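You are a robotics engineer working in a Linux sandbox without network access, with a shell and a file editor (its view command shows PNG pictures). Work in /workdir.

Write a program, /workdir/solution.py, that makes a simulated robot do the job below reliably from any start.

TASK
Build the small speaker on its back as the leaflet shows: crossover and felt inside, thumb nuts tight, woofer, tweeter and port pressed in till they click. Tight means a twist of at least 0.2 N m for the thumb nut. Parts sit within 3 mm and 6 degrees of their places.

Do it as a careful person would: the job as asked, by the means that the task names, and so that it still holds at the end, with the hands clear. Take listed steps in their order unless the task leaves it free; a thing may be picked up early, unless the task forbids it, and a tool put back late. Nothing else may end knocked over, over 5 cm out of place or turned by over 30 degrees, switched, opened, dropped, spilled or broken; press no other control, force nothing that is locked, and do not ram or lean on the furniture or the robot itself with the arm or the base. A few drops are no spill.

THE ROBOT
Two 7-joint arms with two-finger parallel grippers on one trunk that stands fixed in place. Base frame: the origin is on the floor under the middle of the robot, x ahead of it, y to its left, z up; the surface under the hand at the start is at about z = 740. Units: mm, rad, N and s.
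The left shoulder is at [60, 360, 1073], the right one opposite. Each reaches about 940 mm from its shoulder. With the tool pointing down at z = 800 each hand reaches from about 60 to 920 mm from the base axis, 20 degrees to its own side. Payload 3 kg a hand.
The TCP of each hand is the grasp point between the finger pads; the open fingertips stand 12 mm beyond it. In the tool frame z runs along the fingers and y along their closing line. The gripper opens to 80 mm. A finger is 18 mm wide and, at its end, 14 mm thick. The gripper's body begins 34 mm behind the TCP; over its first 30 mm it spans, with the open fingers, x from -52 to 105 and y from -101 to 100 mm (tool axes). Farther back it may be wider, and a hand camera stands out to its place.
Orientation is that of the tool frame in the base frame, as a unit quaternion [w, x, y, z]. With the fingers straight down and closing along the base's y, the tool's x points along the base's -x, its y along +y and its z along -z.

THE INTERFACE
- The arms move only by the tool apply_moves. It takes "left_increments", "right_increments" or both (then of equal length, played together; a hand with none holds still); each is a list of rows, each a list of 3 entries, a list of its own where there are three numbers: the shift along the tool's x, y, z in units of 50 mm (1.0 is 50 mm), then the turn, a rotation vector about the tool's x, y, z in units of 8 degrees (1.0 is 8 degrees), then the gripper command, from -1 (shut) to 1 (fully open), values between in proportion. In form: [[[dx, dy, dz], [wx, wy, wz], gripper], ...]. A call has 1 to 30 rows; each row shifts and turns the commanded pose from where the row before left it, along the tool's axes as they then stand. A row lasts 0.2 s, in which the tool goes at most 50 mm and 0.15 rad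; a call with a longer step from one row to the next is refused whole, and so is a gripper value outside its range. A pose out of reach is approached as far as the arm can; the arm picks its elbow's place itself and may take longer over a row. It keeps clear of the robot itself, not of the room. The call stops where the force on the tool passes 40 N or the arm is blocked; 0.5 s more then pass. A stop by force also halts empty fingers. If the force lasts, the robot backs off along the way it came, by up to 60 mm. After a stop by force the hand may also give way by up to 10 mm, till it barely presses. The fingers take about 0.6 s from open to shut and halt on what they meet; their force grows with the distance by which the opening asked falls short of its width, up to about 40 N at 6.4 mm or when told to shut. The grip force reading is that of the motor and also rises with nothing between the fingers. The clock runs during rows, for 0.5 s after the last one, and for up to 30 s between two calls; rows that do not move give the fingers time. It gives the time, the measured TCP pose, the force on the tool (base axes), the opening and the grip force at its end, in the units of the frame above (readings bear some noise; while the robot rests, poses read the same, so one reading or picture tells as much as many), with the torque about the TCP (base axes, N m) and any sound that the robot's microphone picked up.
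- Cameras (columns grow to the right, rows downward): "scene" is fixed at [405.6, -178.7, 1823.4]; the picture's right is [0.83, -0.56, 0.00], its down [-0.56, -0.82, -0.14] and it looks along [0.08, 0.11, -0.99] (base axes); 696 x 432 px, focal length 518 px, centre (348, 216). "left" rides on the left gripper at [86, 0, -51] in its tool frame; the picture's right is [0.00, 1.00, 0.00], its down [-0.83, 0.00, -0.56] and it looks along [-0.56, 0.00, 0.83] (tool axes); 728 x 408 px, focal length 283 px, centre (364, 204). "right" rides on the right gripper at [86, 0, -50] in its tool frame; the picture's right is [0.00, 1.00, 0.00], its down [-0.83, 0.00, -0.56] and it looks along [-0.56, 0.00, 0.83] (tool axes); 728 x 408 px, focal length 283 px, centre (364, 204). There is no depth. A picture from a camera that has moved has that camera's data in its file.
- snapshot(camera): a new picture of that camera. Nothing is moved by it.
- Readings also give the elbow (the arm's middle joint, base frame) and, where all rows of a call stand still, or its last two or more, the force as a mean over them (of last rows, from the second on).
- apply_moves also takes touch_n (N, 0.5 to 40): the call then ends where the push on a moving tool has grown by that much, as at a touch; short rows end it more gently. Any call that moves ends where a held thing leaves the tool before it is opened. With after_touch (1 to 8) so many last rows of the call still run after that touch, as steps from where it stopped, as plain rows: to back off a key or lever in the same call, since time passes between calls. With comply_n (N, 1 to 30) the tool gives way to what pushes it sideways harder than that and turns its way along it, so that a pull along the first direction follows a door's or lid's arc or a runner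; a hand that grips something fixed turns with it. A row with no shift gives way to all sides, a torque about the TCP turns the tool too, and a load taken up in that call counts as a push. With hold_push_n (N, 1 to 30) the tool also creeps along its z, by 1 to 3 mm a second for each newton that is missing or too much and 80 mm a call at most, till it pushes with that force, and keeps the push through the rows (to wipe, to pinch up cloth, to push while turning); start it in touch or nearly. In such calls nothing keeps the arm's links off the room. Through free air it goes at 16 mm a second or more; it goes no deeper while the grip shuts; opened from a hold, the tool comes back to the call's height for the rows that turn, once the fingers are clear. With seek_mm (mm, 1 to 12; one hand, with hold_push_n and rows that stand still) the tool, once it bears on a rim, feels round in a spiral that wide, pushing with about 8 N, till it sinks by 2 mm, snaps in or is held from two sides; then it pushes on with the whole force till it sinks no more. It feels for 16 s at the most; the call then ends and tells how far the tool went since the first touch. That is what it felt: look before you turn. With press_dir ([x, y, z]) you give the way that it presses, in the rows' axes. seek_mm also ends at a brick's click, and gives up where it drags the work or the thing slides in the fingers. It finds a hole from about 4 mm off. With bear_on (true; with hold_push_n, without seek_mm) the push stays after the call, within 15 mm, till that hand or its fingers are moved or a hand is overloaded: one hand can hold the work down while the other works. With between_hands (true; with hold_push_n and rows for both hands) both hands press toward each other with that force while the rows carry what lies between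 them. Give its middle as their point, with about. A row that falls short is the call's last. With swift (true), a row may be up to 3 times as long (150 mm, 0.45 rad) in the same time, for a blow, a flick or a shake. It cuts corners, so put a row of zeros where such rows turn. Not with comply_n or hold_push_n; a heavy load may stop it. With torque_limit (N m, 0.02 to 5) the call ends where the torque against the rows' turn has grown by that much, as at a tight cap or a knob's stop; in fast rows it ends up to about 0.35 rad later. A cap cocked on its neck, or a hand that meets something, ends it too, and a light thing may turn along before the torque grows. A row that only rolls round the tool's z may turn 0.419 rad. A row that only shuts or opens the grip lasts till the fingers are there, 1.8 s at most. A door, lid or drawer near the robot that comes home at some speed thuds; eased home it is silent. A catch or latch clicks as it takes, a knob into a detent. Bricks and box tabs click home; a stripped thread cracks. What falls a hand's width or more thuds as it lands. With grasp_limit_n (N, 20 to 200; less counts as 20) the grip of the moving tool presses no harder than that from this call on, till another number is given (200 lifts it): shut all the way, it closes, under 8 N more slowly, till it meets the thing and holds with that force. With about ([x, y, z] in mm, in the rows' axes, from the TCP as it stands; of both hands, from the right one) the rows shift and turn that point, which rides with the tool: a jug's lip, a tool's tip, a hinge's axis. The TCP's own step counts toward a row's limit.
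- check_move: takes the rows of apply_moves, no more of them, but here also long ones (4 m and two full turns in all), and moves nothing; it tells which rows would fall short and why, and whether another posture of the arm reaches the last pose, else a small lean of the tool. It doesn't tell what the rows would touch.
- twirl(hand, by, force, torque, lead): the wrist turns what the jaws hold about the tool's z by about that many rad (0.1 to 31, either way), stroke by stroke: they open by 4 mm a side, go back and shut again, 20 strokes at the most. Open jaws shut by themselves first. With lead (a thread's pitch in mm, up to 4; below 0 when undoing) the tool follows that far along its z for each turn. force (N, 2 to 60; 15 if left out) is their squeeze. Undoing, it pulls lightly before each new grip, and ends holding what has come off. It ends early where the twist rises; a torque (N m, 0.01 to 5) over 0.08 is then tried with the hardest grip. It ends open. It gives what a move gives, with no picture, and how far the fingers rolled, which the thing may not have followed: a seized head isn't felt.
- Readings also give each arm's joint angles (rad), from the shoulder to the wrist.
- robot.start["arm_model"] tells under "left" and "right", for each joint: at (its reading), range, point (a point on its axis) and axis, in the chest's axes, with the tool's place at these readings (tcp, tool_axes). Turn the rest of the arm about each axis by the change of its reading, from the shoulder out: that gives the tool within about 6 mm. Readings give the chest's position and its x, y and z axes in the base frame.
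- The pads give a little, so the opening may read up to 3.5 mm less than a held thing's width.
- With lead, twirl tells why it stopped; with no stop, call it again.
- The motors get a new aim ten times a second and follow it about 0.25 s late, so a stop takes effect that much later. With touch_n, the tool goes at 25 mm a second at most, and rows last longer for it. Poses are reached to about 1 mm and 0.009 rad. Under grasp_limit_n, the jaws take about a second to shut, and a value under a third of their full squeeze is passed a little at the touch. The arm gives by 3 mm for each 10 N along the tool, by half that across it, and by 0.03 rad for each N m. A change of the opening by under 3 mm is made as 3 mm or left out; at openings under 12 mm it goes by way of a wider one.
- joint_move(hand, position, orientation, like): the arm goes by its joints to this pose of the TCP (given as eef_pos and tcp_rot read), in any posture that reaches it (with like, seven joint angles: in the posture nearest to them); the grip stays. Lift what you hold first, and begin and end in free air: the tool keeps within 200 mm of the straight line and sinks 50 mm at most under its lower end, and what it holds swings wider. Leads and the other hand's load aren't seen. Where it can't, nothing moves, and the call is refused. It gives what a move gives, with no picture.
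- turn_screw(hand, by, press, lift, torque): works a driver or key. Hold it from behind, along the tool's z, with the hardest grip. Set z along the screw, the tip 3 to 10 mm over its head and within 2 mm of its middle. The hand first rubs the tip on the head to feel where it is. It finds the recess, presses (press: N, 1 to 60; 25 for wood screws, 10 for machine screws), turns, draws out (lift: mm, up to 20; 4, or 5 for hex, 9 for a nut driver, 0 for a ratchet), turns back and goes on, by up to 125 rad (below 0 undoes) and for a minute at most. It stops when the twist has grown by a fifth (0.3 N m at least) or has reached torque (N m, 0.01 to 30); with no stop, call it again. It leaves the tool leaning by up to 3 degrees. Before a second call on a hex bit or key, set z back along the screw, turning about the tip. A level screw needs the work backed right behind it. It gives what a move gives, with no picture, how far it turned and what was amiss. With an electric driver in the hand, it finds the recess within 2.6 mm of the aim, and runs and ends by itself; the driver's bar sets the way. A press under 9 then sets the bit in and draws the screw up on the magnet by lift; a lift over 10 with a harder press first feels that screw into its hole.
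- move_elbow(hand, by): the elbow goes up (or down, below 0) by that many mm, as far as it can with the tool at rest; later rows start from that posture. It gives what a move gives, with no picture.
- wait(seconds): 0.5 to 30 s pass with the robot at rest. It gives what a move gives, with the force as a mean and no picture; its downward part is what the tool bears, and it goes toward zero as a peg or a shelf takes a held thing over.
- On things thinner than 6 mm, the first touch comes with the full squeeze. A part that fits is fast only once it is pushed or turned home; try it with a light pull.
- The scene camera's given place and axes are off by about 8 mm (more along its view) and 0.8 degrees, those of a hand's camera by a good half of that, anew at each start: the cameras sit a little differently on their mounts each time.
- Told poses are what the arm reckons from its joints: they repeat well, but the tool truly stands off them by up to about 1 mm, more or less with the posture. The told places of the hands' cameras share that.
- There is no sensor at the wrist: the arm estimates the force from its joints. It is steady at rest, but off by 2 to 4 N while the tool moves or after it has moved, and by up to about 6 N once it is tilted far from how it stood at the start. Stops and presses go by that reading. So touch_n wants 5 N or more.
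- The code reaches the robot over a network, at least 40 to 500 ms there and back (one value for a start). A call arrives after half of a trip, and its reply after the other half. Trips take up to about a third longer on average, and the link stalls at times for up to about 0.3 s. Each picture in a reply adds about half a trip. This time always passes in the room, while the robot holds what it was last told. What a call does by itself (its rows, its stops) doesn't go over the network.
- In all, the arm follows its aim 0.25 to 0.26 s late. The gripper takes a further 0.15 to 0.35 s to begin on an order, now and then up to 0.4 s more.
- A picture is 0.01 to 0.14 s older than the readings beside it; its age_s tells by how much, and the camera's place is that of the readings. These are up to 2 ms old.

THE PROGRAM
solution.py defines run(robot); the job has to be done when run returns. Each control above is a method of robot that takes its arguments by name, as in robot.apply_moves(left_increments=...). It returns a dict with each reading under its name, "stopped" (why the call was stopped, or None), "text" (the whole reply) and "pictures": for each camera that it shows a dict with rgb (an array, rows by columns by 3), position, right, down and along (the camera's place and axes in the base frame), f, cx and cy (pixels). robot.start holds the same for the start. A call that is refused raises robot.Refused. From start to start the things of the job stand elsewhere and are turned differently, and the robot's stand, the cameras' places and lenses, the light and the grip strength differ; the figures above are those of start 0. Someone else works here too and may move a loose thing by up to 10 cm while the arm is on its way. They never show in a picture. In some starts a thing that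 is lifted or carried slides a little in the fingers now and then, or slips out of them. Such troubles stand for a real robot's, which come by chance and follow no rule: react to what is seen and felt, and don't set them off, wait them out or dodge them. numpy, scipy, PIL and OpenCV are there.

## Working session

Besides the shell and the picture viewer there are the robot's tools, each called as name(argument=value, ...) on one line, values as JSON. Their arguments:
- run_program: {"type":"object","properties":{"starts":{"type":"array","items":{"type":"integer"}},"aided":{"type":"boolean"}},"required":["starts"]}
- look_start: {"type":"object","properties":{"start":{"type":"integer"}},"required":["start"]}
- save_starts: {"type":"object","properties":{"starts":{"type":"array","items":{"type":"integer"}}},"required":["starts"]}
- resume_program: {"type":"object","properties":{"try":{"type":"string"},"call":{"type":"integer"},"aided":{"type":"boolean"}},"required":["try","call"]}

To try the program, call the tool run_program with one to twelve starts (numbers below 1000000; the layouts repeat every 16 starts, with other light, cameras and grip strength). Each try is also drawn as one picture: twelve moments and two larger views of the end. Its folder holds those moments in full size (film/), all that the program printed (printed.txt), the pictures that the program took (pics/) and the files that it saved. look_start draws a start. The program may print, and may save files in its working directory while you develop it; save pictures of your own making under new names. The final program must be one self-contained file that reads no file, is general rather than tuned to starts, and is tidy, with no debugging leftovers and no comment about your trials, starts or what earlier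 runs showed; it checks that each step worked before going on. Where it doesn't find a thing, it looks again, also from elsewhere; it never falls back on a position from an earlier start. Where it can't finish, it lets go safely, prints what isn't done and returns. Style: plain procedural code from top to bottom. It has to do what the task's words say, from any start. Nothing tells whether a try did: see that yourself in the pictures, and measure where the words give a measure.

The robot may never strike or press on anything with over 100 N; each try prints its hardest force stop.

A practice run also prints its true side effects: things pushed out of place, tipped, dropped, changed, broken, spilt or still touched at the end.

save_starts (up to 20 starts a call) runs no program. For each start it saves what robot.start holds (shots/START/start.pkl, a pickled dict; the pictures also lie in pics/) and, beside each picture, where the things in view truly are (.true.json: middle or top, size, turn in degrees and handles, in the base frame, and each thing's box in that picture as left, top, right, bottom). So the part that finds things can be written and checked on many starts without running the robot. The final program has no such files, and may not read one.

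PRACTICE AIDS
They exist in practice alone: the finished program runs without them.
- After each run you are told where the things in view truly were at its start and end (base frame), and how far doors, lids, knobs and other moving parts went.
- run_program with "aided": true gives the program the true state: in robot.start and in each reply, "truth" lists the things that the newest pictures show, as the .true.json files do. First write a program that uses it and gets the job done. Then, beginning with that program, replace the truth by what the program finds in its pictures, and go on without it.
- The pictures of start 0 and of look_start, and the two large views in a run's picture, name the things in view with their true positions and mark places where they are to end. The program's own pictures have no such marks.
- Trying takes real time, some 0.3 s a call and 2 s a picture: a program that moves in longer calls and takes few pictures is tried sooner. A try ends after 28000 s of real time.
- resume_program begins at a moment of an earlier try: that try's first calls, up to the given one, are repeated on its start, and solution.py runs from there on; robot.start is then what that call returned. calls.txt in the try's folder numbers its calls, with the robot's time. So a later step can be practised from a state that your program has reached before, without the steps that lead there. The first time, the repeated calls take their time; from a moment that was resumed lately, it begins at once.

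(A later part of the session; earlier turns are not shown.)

run_program(starts=[358,359,360,361], aided=true)

```text
start 358: the program ran to its end; ended at 821 s after 395 calls; force stops 0; side effects: none; picture: runs/056_start358/film.png
truly, at the start (base frame, mm): speaker cabinet middle [790.0, -118.0, 789.0], turned 86.0 degrees; crossover board middle [528.0, -49.0, 754.0], turned 139.0 degrees; felt block middle [834.0, 54.0, 753.0], turned -97.0 degrees; baffle board middle [805.0, -268.0, 766.0], turned -88.0 degrees; woofer middle [744.0, 23.0, 759.0], turned -22.0 degrees; tweeter middle [700.0, 151.0, 752.0], turned -58.0 degrees; port tube middle [619.0, 144.0, 758.0], turned -52.0 degrees; thumb nut middle [580.0, -245.0, 747.0], turned -152.0 degrees; thumb nut middle [774.0, 138.0, 747.0], turned -167.0 degrees; thumb nut middle [801.0, -409.0, 747.0], turned 164.0 degrees; thumb nut middle [619.0, -4.0, 747.0], turned 92.0 degrees; control knob middle [672.0, 281.0, 754.0], turned -90.0 degrees; lamp lens middle [672.0, 234.0, 754.0], turned -90.0 degrees; control knob middle [672.0, 328.0, 754.0], turned -90.0 degrees; control knob middle [672.0, 375.0, 754.0], turned -90.0 degrees; short glass valve middle [741.0, 305.0, 788.0], turned -90.0 degrees
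truly, at the end (base frame, mm): speaker cabinet middle [692.0, -118.0, 789.0], turned 83.0 degrees; crossover board middle [528.0, -49.0, 754.0], turned 139.0 degrees; felt block middle [834.0, 54.0, 753.0], turned -97.0 degrees; baffle board middle [698.0, -120.0, 822.0], turned 83.0 degrees; woofer middle [742.0, -125.0, 816.0], turned 30.0 degrees; tweeter middle [641.0, -113.0, 823.0], turned -69.0 degrees; port tube middle [686.0, -119.0, 817.0], turned -99.0 degrees; thumb nut middle [580.0, -245.0, 747.0], turned -152.0 degrees; thumb nut middle [774.0, 138.0, 747.0], turned -167.0 degrees; thumb nut middle [621.0, -63.0, 840.0], turned -59.0 degrees; thumb nut middle [786.0, -82.0, 840.0], turned -135.0 degrees; baffle rest middle [784.0, -269.0, 751.0], turned -88.0 degrees; control knob middle [672.0, 375.0, 754.0], turned -90.0 degrees; control knob middle [672.0, 328.0, 754.0], turned -90.0 degrees; control knob middle [672.0, 281.0, 754.0], turned -90.0 degrees; lamp lens middle [672.0, 234.0, 754.0], turned -90.0 degrees
thumb nut 1: the nut is not on its stud
thumb nut 4: the nut is not on its stud
The speaker is built.

start 359: the program ran to its end; ended at 699 s after 352 calls; force stops 0; side effects: none; picture: runs/056_start359/film.png
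truly, at the start (base frame, mm): speaker cabinet middle [673.0, -61.0, 789.0], turned -82.0 degrees; crossover board middle [437.0, -50.0, 754.0], turned 80.0 degrees; felt block middle [918.0, 185.0, 753.0], turned 72.0 degrees; baffle board middle [596.0, -235.0, 766.0], turned -89.0 degrees; woofer middle [725.0, 80.0, 759.0], turned 51.0 degrees; tweeter middle [519.0, -6.0, 752.0], turned -109.0 degrees; port tube middle [440.0, 116.0, 758.0], turned 91.0 degrees; thumb nut middle [459.0, 68.0, 747.0], turned 108.0 degrees; thumb nut middle [601.0, 105.0, 747.0], turned -140.0 degrees; thumb nut middle [754.0, -308.0, 747.0], turned -116.0 degrees; thumb nut middle [678.0, -415.0, 747.0], turned -22.0 degrees; baffle rest middle [574.0, -236.0, 751.0], turned -89.0 degrees; short glass valve middle [641.0, 305.0, 788.0], turned -90.0 degrees; lamp lens middle [572.0, 234.0, 754.0], turned -90.0 degrees; control knob middle [572.0, 281.0, 754.0], turned -90.0 degrees; control knob middle [572.0, 328.0, 754.0], turned -90.0 degrees
truly, at the end (base frame, mm): speaker cabinet middle [673.0, -63.0, 789.0], turned -82.0 degrees; crossover board middle [437.0, -50.0, 754.0], turned 80.0 degrees; felt block middle [918.0, 185.0, 753.0], turned 72.0 degrees; baffle board middle [668.0, -65.0, 822.0], turned -82.0 degrees; woofer middle [625.0, -71.0, 816.0], turned 113.0 degrees; tweeter middle [726.0, -56.0, 823.0], turned -34.0 degrees; port tube middle [680.0, -63.0, 817.0], turned 49.0 degrees; thumb nut middle [459.0, 68.0, 747.0], turned 108.0 degrees; thumb nut middle [534.0, 96.0, 747.0], turned -61.0 degrees; thumb nut middle [592.0, -122.0, 840.0], turned -58.0 degrees; thumb nut middle [756.0, -98.0, 840.0], turned 168.0 degrees; baffle rest middle [574.0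, -236.0, 751.0], turned -89.0 degrees; control knob middle [572.0, 375.0, 754.0], turned -90.0 degrees; control knob middle [572.0, 328.0, 754.0], turned -90.0 degrees; short glass valve middle [641.0, 305.0, 788.0], turned -90.0 degrees; control knob middle [572.0, 281.0, 754.0], turned -90.0 degrees
thumb nut 1: the nut is not on its stud
thumb nut 4: the nut is not on its stud
The speaker is built.

start 360: the program ran to its end; ended at 1317 s after 588 calls; force stops 0; side effects: none; picture: runs/056_start360/film.png
truly, at the start (base frame, mm): speaker cabinet middle [700.0, -159.0, 789.0], turned -93.0 degrees; crossover board middle [655.0, 103.0, 754.0], turned -5.0 degrees; felt block middle [783.0, 0.0, 753.0], turned -155.0 degrees; baffle board middle [750.0, -360.0, 766.0], turned -115.0 degrees; woofer middle [481.0, -56.0, 759.0], turned -161.0 degrees; tweeter middle [561.0, 32.0, 752.0], turned -66.0 degrees; port tube middle [772.0, 95.0, 758.0], turned 122.0 degrees; thumb nut middle [544.0, -174.0, 747.0], turned 71.0 degrees; thumb nut middle [674.0, 7.0, 747.0], turned -90.0 degrees; thumb nut middle [572.0, -402.0, 747.0], turned 43.0 degrees; thumb nut middle [587.0, -258.0, 747.0], turned -76.0 degrees; short glass valve middle [691.0, 255.0, 788.0], turned -90.0 degrees; lamp lens middle [622.0, 184.0, 754.0], turned -90.0 degrees; control knob middle [622.0, 231.0, 754.0], turned -90.0 degrees; metal valve middle [753.0, 195.0, 779.0], turned -90.0 degrees; control knob middle [622.0, 278.0, 754.0], turned -90.0 degrees
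truly, at the end (base frame, mm): speaker cabinet middle [689.0, -166.0, 789.0], turned -94.0 degrees; crossover board middle [655.0, 103.0, 754.0], turned -5.0 degrees; felt block middle [783.0, 0.0, 753.0], turned -155.0 degrees; baffle board middle [683.0, -165.0, 822.0], turned -93.0 degrees; woofer middle [639.0, -162.0, 816.0], turned 161.0 degrees; tweeter middle [741.0, -168.0, 823.0], turned -107.0 degrees; port tube middle [695.0, -166.0, 817.0], turned 89.0 degrees; thumb nut middle [544.0, -174.0, 747.0], turned 71.0 degrees; thumb nut middle [598.0, -207.0, 840.0], turned -13.0 degrees; thumb nut middle [763.0, -218.0, 840.0], turned -104.0 degrees; thumb nut middle [587.0, -258.0, 747.0], turned -76.0 degrees; baffle rest middle [731.0, -351.0, 751.0], turned -115.0 degrees; control knob middle [622.0, 325.0, 754.0], turned -90.0 degrees; control knob middle [622.0, 278.0, 754.0], turned -90.0 degrees; control knob middle [622.0, 231.0, 754.0], turned -90.0 degrees; short glass valve middle [691.0, 255.0, 788.0], turned -90.0 degrees
baffle: the baffle sits badly in the fingers
thumb nut 1: the nut is not on its stud
thumb nut 4: the nut is not on its stud
tweeter: the part did not go into its hole
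tweeter: the cabinet is not where it was
tweeter: the part did not go into its hole
The speaker is built.

start 361: the program ran to its end; ended at 1367 s after 619 calls; force stops 0; side effects: none; picture: runs/056_start361/film.png
truly, at the start (base frame, mm): speaker cabinet middle [637.0, -109.0, 789.0], turned -88.0 degrees; crossover board middle [473.0, -139.0, 754.0], turned 80.0 degrees; felt block middle [562.0, 50.0, 753.0], turned 156.0 degrees; baffle board middle [687.0, -306.0, 766.0], turned -90.0 degrees; woofer middle [769.0, 56.0, 759.0], turned -74.0 degrees; tweeter middle [823.0, 164.0, 752.0], turned -135.0 degrees; port tube middle [450.0, 47.0, 758.0], turned 4.0 degrees; thumb nut middle [779.0, -119.0, 747.0], turned 152.0 degrees; thumb nut middle [675.0, 49.0, 747.0], turned -10.0 degrees; thumb nut middle [468.0, -286.0, 747.0], turned -61.0 degrees; thumb nut middle [764.0, -207.0, 747.0], turned -31.0 degrees; short glass valve middle [641.0, 305.0, 788.0], turned -90.0 degrees; metal valve middle [703.0, 245.0, 779.0], turned -90.0 degrees; tall glass valve middle [765.0, 305.0, 802.0], turned -90.0 degrees; transformer module middle [703.0, 305.0, 775.0], turned -90.0 degrees; transformer module middle [765.0, 245.0, 780.0], turned -90.0 degrees
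truly, at the end (base frame, mm): speaker cabinet middle [601.0, -111.0, 789.0], turned -89.0 degrees; crossover board middle [444.0, 140.0, 754.0], turned 81.0 degrees; felt block middle [562.0, 50.0, 753.0], turned 156.0 degrees; baffle board middle [595.0, -112.0, 822.0], turned -89.0 degrees; woofer middle [551.0, -113.0, 816.0], turned -143.0 degrees; tweeter middle [653.0, -110.0, 823.0], turned 173.0 degrees; port tube middle [607.0, -111.0, 817.0], turned -19.0 degrees; thumb nut middle [779.0, -119.0, 747.0], turned 152.0 degrees; thumb nut middle [675.0, 49.0, 747.0], turned -10.0 degrees; thumb nut middle [679.0, -156.0, 840.0], turned 122.0 degrees; thumb nut middle [513.0, -160.0, 840.0], turned 102.0 degrees; baffle rest middle [665.0, -306.0, 751.0], turned -90.0 degrees; control knob middle [572.0, 375.0, 754.0], turned -90.0 degrees; control knob middle [572.0, 328.0, 754.0], turned -90.0 degrees; short glass valve middle [641.0, 305.0, 788.0], turned -90.0 degrees; control knob middle [572.0, 281.0, 754.0], turned -90.0 degrees
thumb nut 1: the nut is not on its stud
thumb nut 4: the nut is not on its stud
port: the part did not go into its hole
tweeter: the part did not go into its hole
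tweeter: the part did not go into its hole
The speaker is built.
```

```bash
cd /workdir && for s in 358 359 360 361; do echo == $s; awk '/STEP port/{p=1} p' runs/056_start$s/log.txt | grep "SABO\|rim\|set in\|TROUBLE\|SLID\|press\|find baffle" | cut -c1-170 | awk '/find baffle/{l=$0; next} /SABO|TROUBLE.*cabinet/{print l} {print}' | sed 's/\([0-9]\.[0-9]\)[0-9]\{6,\}/\1/g' | awk '/rim/{printf " |%s", $3; next} {print}' | head -60; done
```

```text
== 358
 669.7 find baffle [ 697.9 -118.9  818.    83.4] from guess [-0.4  0.2  0.  -0.3] score 0.58 match 0.73 err [-0.1  0.1  0.5 -0.6] tilt 0
 672.2 SABOTAGE port 1.9 -2.6
 |27.7 |27.8 |27.8 |27.8 696.5 set in 840.9 1.0 [-0.6, 0.5, 1.8]
 698.7 press 22 [ 685.1 -117.9  840.8   -6.9    0.7    0.1] [-11.9, -1.9, 23.2] ['heard: snap']
 726.0 find baffle [ 698.3 -119.5  818.    83.1] from guess [-0.1  0.2  0.  -0.5] score 0.39 match 0.60 err [ 0.3 -0.5  0.5 -0.9] tilt 0
 728.3 SABOTAGE woofer -0.6 -2.4
 732.3 set in 840.2 1.2 [-0.2, 4.4, 1.0]
 734.5 press 22 [ 741.6 -125.2  841.    -6.7    0.5    0.2] [-5.6, 3.0, 20.7] []
 736.8 press 30 [ 741.7 -125.1  839.    -6.5    0.6    0.2] [-8.3, 1.3, 28.1] ['heard: snap']
 801.4 find baffle [ 697.8 -120.5  818.    82.9] from guess [ 0.4 -0.8  0.  -0.4] score 0.47 match 0.77 err [-0.2 -0.5  0.5 -0.1] tilt 0
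 803.4 SABOTAGE tweeter 3.2 0.3
 |15.3 811.4 set in 840.9 1.0 [0.5, 0.4, 2.6]
 813.7 press 22 [ 640.1 -113.2  840.7   -7.1    0.2   -0. ] [-7.4, -2.2, 20.4] ['heard: snap']
== 359
 587.3 find baffle [666.7 -64.9 818.  278.3] from guess [0.4 0.6 0.  0.1] score 0.48 match 0.72 err [-0.3 -0.9  0.5  0.3] tilt 0
 589.3 SABOTAGE port 3.0 0.4
 |27.6 598.0 set in 841.3 1.1 [-0.7, -2.0, 0.3]
 600.2 press 22 [679.2 -63.2 841.    8.4   0.6   0.2] [-9.3, -6.0, 20.8] ['heard: snap']
 628.6 find baffle [668.2 -65.  818.  277.9] from guess [ 0.4 -0.1  0.  -0.1] score 0.37 match 0.68 err [ 0.2 -1.   0.5 -0.1] tilt 0
 630.7 SABOTAGE woofer 1.7 -2.5
 |13.0 641.1 set in 840.9 1.3 [-0.3, 0.5, -0.2]
 643.3 press 22 [624.8 -72.1 840.9   8.   -0.    0.2] [-7.5, -2.1, 20.4] ['heard: snap']
 673.8 find baffle [667.5 -66.6 818.  279.2] from guess [-0.4 -0.7  0.   1. ] score 0.49 match 0.37 err [-0.5 -1.6  0.5  1.2] tilt 0
 676.3 SABOTAGE tweeter -0.5 -2.7
 |15.2 |15.3 689.0 set in 841.1 1.0 [-0.8, -0.4, -0.2]
 691.2 press 22 [725.1 -57.3 840.3   9.2   0.3   0. ] [-7.8, -4.5, 21.8] ['heard: snap']
== 360
 777.6 find baffle [ 682.8 -163.8  818.   266.5] from guess [-0.1  0.3  0.   0.2] score 0.51 match 0.89 err [-0.2  0.2  0.5  0.5] tilt 0
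 781.0 SABOTAGE port 0.3 -3.0
 |27.6 |27.7 796.6 set in 841.3 1.0 [-0.8, -0.2, 1.0]
 799.1 press 22 [ 695.2 -165.3  840.9   -3.7    0.3   -0. ] [-10.2, -0.5, 21.1] ['heard: snap']
 828.8 find baffle [ 683.7 -164.8  818.   266.3] from guess [-0.1  0.1  0.  -0.1] score 0.41 match 0.90 err [-0.3  0.2  0.5  0.3] tilt 0
 831.4 SABOTAGE woofer 0.9 -2.3
 835.8 set in 841.8 6.0 [1.0, 1.0, -0.1]
 838.3 press 22 [ 639.6 -162.2  841.    -3.6    0.3   -0. ] [-4.6, 0.5, 19.2] ['heard: snap']
 869.7 find baffle [ 683.2 -164.9  818.   266.3] from guess [-1.6  0.5  0.  -0.3] score 0.47 match 0.57 err [-0.8  1.1  0.5 -0.7] tilt 0
 872.8 SABOTAGE tweeter -2.7 -0.1
 876.3    SLID tweeter [-0.1 -0.3 -0.4 -0.3  3. ] tilt 3.0 at [ 737.2 -168.4  857.3   -3.8    0.1   -0.2]
 878.9    SLID tweeter [ 0.5 -0.1 -0.   1.   4. ] tilt 7.0 at [ 737.7 -168.3  856.3   -3.8    0.1   -0.2]
 |14.5 884.4    SLID tweeter [ 1.3 -0.3 -0.5  0.9  6. ] tilt 13.0 at [ 734.1 -168.2  855.8   -3.7   -0.2    0.1]
 |14.0 887.3    SLID tweeter [0.2 0.1 0.4 1.  4. ] tilt 17.0 at [ 739.1 -167.2  854.2   -3.7    0.3   -0.1]
 |12.0 895.6    SLID tweeter [ 0.8  0.1 -0.6  1.1  5. ] tilt 22.0 at [ 738.1 -170.4  853.6   -3.8   -0.2    0.1]
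 |11.8 |12.5 |14.6 909.5    SLID tweeter [0.6 0.3 0.  0.  3. ] tilt 25.0 at [ 739.7 -168.7  852.6   -3.8   -0.2    0.1]
 912.1 set in 841.7 10.5 [-1.0, -2.3, 0.0]
 912.1 TROUBLE tweeter the part did not go into its hole
1020.2 find baffle [ 684.6 -165.4  818.   266.2] from guess [ 1.5  0.5  0.  -0.2] score 0.43 match 0.30 err [1.6 0.6 0.5 0.2] tilt 0
1020.2 TROUBLE tweeter the cabinet is not where it was
1132.3 find baffle [ 682.5 -166.3  818.   266.6] from guess [-0.8 -0.5  0.   0.3] score 0.41 match 0.46 err [-0.5 -0.3  0.5  0.6] tilt 0
1135.0 SABOTAGE tweeter -1.2 2.0
 |15.71144.0    SLID tweeter [ 1.1  0.2  0.  -0.9  5. ] tilt 5.0 at [ 735.5 -168.3  856.1   -3.3    0.1   -0.2]
1146.8    SLID tweeter [ 0.   0.7 -0.6  0.   3. ] tilt 8.0 at [ 735.5 -168.   855.5   -3.3    0.1   -0.2]
 |14.2 |16.51157.9    SLID tweeter [ 1.1 -0.6 -0.   0.1  5. ] tilt 13.0 at [ 738.7 -169.7  854.5   -3.4   -0.2    0.5]
 |13.21163.3    SLID tweeter [ 0.4 -0.5 -0.3  0.   3. ] tilt 16.0 at [ 736.1 -166.   854.2   -3.4   -0.    -0.2]
 |13.01169.0    SLID tweeter [ 0.3  0.7 -0.2  0.   7. ] tilt 23.0 at [ 737.3 -169.7  853.    -3.4    0.1   -0.2]
 |11.71171.9    SLID tweeter [ 0.5 -0.7  0.6  0.   3. ] tilt 26.0 at [ 739.8 -167.2  851.6   -3.4    0.2    0.3]
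1174.4 set in 841.2 10.2 [0.6, 0.0, 0.0]
1174.4 TROUBLE tweeter the part did not go into its hole
1279.3    SLID tweeter [ 0.2 -0.5 -0.2  2.3  0. ] tilt 0.0 at [ 740.4 -168.   900.5   -3.3   -0.1    0. ]
1281.0 find baffle [ 682.9 -164.8  818.   266.5] from guess [-0.   0.3  0.  -0.3] score 0.47 match 0.58 err [-0.1  0.2  0.5 -0.5] tilt 0
1283.7 SABOTAGE tweeter -0.6 2.7
 |15.2 |15.6 |16.01304.5 set in 841.0 1.0 [-0.6, -0.7, 2.4]
1307.1 press 22 [ 740.3 -167.8  840.7   -3.4    0.2    0.1] [-8.2, -4.3, 20.8] ['heard: snap']
== 361
 728.9 find baffle [ 594.9 -110.4  818.   271.9] from guess [ 0.3 -0.   0.   0.1] score 0.49 match 0.88 err [-0.1  0.6  0.5 -0.1] tilt 0
 731.5 SABOTAGE port -0.5 2.4
 |28.0 |28.0 |27.7 |27.6 |27.7 |28.0 769.1 set in 840.6 27.8 [0.7, -1.4, 0.1]
 769.1 TROUBLE port the part did not go into its hole
 879.6 find baffle [ 594.8 -110.5  818.   271.8] from guess [-0.1  0.   0.   0.1] score 0.53 match 0.92 err [-0.2  0.5  0.5 -0.2] tilt 0
 882.1 SABOTAGE port 2.8 0.2
 886.7 set in 841.8 1.3 [0.8, -0.5, 1.7]
 889.1 press 22 [ 608.3 -109.8  841.2    1.8   -0.1   -0. ] [-9.6, -4.5, 20.6] ['heard: snap']
 967.5 find baffle [ 595.6 -110.   818.   271.8] from guess [ 0.4 -0.1  0.  -0.1] score 0.39 match 0.87 err [-0.4  0.   0.5 -0.2] tilt 0
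 970.1 SABOTAGE woofer -2.3 0.2
 974.6 set in 841.2 1.2 [1.2, -1.8, 1.7]
 977.2 press 22 [ 549.8 -111.1  841.2    2.1    0.2    0.5] [-4.6, -5.0, 20.5] ['heard: snap']
1052.0 find baffle [ 593.7 -109.   818.   271.7] from guess [ 0.6  0.   0.  -0.1] score 0.43 match 0.65 err [-0.3 -0.   0.5 -0.3] tilt 0
1054.7 SABOTAGE tweeter -2.0 -1.4
1058.2    SLID tweeter [ 0.7 -0.2  0.2  1.4  6. ] tilt 6.0 at [ 648.2 -108.8  855.5    1.7   -0.1   -0.1]
1060.8    SLID tweeter [ 1.2  0.1 -0.8  1.   7. ] tilt 13.0 at [ 648.4 -108.9  853.7    1.7   -0.1   -0.1]
 |13.41066.1    SLID tweeter [ 0.1 -0.3 -0.2  0.1  5. ] tilt 18.0 at [ 646.5 -109.6  853.5    1.6   -0.    -0. ]
 |13.21071.5    SLID tweeter [1.  0.8 0.  1.9 8. ] tilt 26.0 at [ 649.5 -106.4  851.5    1.7   -0.    -0. ]
 |11.21076.9    SLID tweeter [ 1.  -0.4 -0.4  1.1  5. ] tilt 31.0 at [ 649.5 -111.   851.1    1.6   -0.     0.1]
1079.6    SLID tweeter [ 0.9  0.2 -0.5  1.   4. ] tilt 35.0 at [ 649.4 -111.1  850.6    1.6   -0.    -0. ]
 |10.3 |10.6 |11.31095.7 set in 840.3 8.7 [1.9, -1.0, 2.6]
1095.7 TROUBLE tweeter the part did not go into its hole
1204.0 find baffle [ 594.2 -110.8  818.   271.5] from guess [ 0.7  0.1  0.  -0. ] score 0.43 match 0.65 err [ 0.2  0.2  0.5 -0.5] tilt 0
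1206.7 SABOTAGE tweeter -1.8 2.1
 |15.2 |15.2 |15.31226.0    SLID tweeter [ 0.5 -0.1  0.4 -0.2  3. ] tilt 3.0 at [ 648.1 -110.   856.6    1.9    0.1    0.1]
1228.5    SLID tweeter [ 0.5 -0.2 -0.6  0.   4. ] tilt 7.0 at [ 647.6 -109.8  856.     1.9    0.1    0.1]
 |14.0 |15.8 |13.71242.0    SLID tweeter [1.4 0.4 0.5 0.6 5. ] tilt 12.0 at [ 650.  -108.2  854.5    1.4    0.2    0.1]
1244.6 set in 842.0 12.2 [0.2, -0.7, 1.2]
1244.6 TROUBLE tweeter the part did not go into its hole
1348.1 find baffle [ 593.5 -110.7  818.   271.5] from guess [ 0.1  0.2  0.  -0. ] score 0.42 match 0.61 err [-0.5  0.3  0.5 -0.5] tilt 0
1351.0 SABOTAGE tweeter 2.5 -1.9
1355.0 set in 841.0 1.2 [0.8, 0.4, 0.6]
1357.5 press 22 [ 652.9 -110.3  841.1    1.6    0.3   -0.3] [-7.6, -3.9, 22.9] ['heard: snap']
```

```bash
cd /workdir && wc -l a_base.py b_see.py c_plan.py d_work.py z_dev.py && cat build.sh
```

```text
  398 a_base.py
  362 b_see.py
  257 c_plan.py
  631 d_work.py
   60 z_dev.py
 1708 total
#!/bin/bash
# ./build.sh [extra.py] -> dev build ; ./build.sh final -> stripped
if [ "$1" = final ]; then cat a_base.py b_see.py c_plan.py d_work.py | grep -v '#dev$' > solution.py
else cat a_base.py b_see.py c_plan.py d_work.py z_dev.py $1 > solution.py; fi
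python -m pyflakes solution.py 2>/dev/null || python -m py_compile solution.py; wc -l solution.py
```

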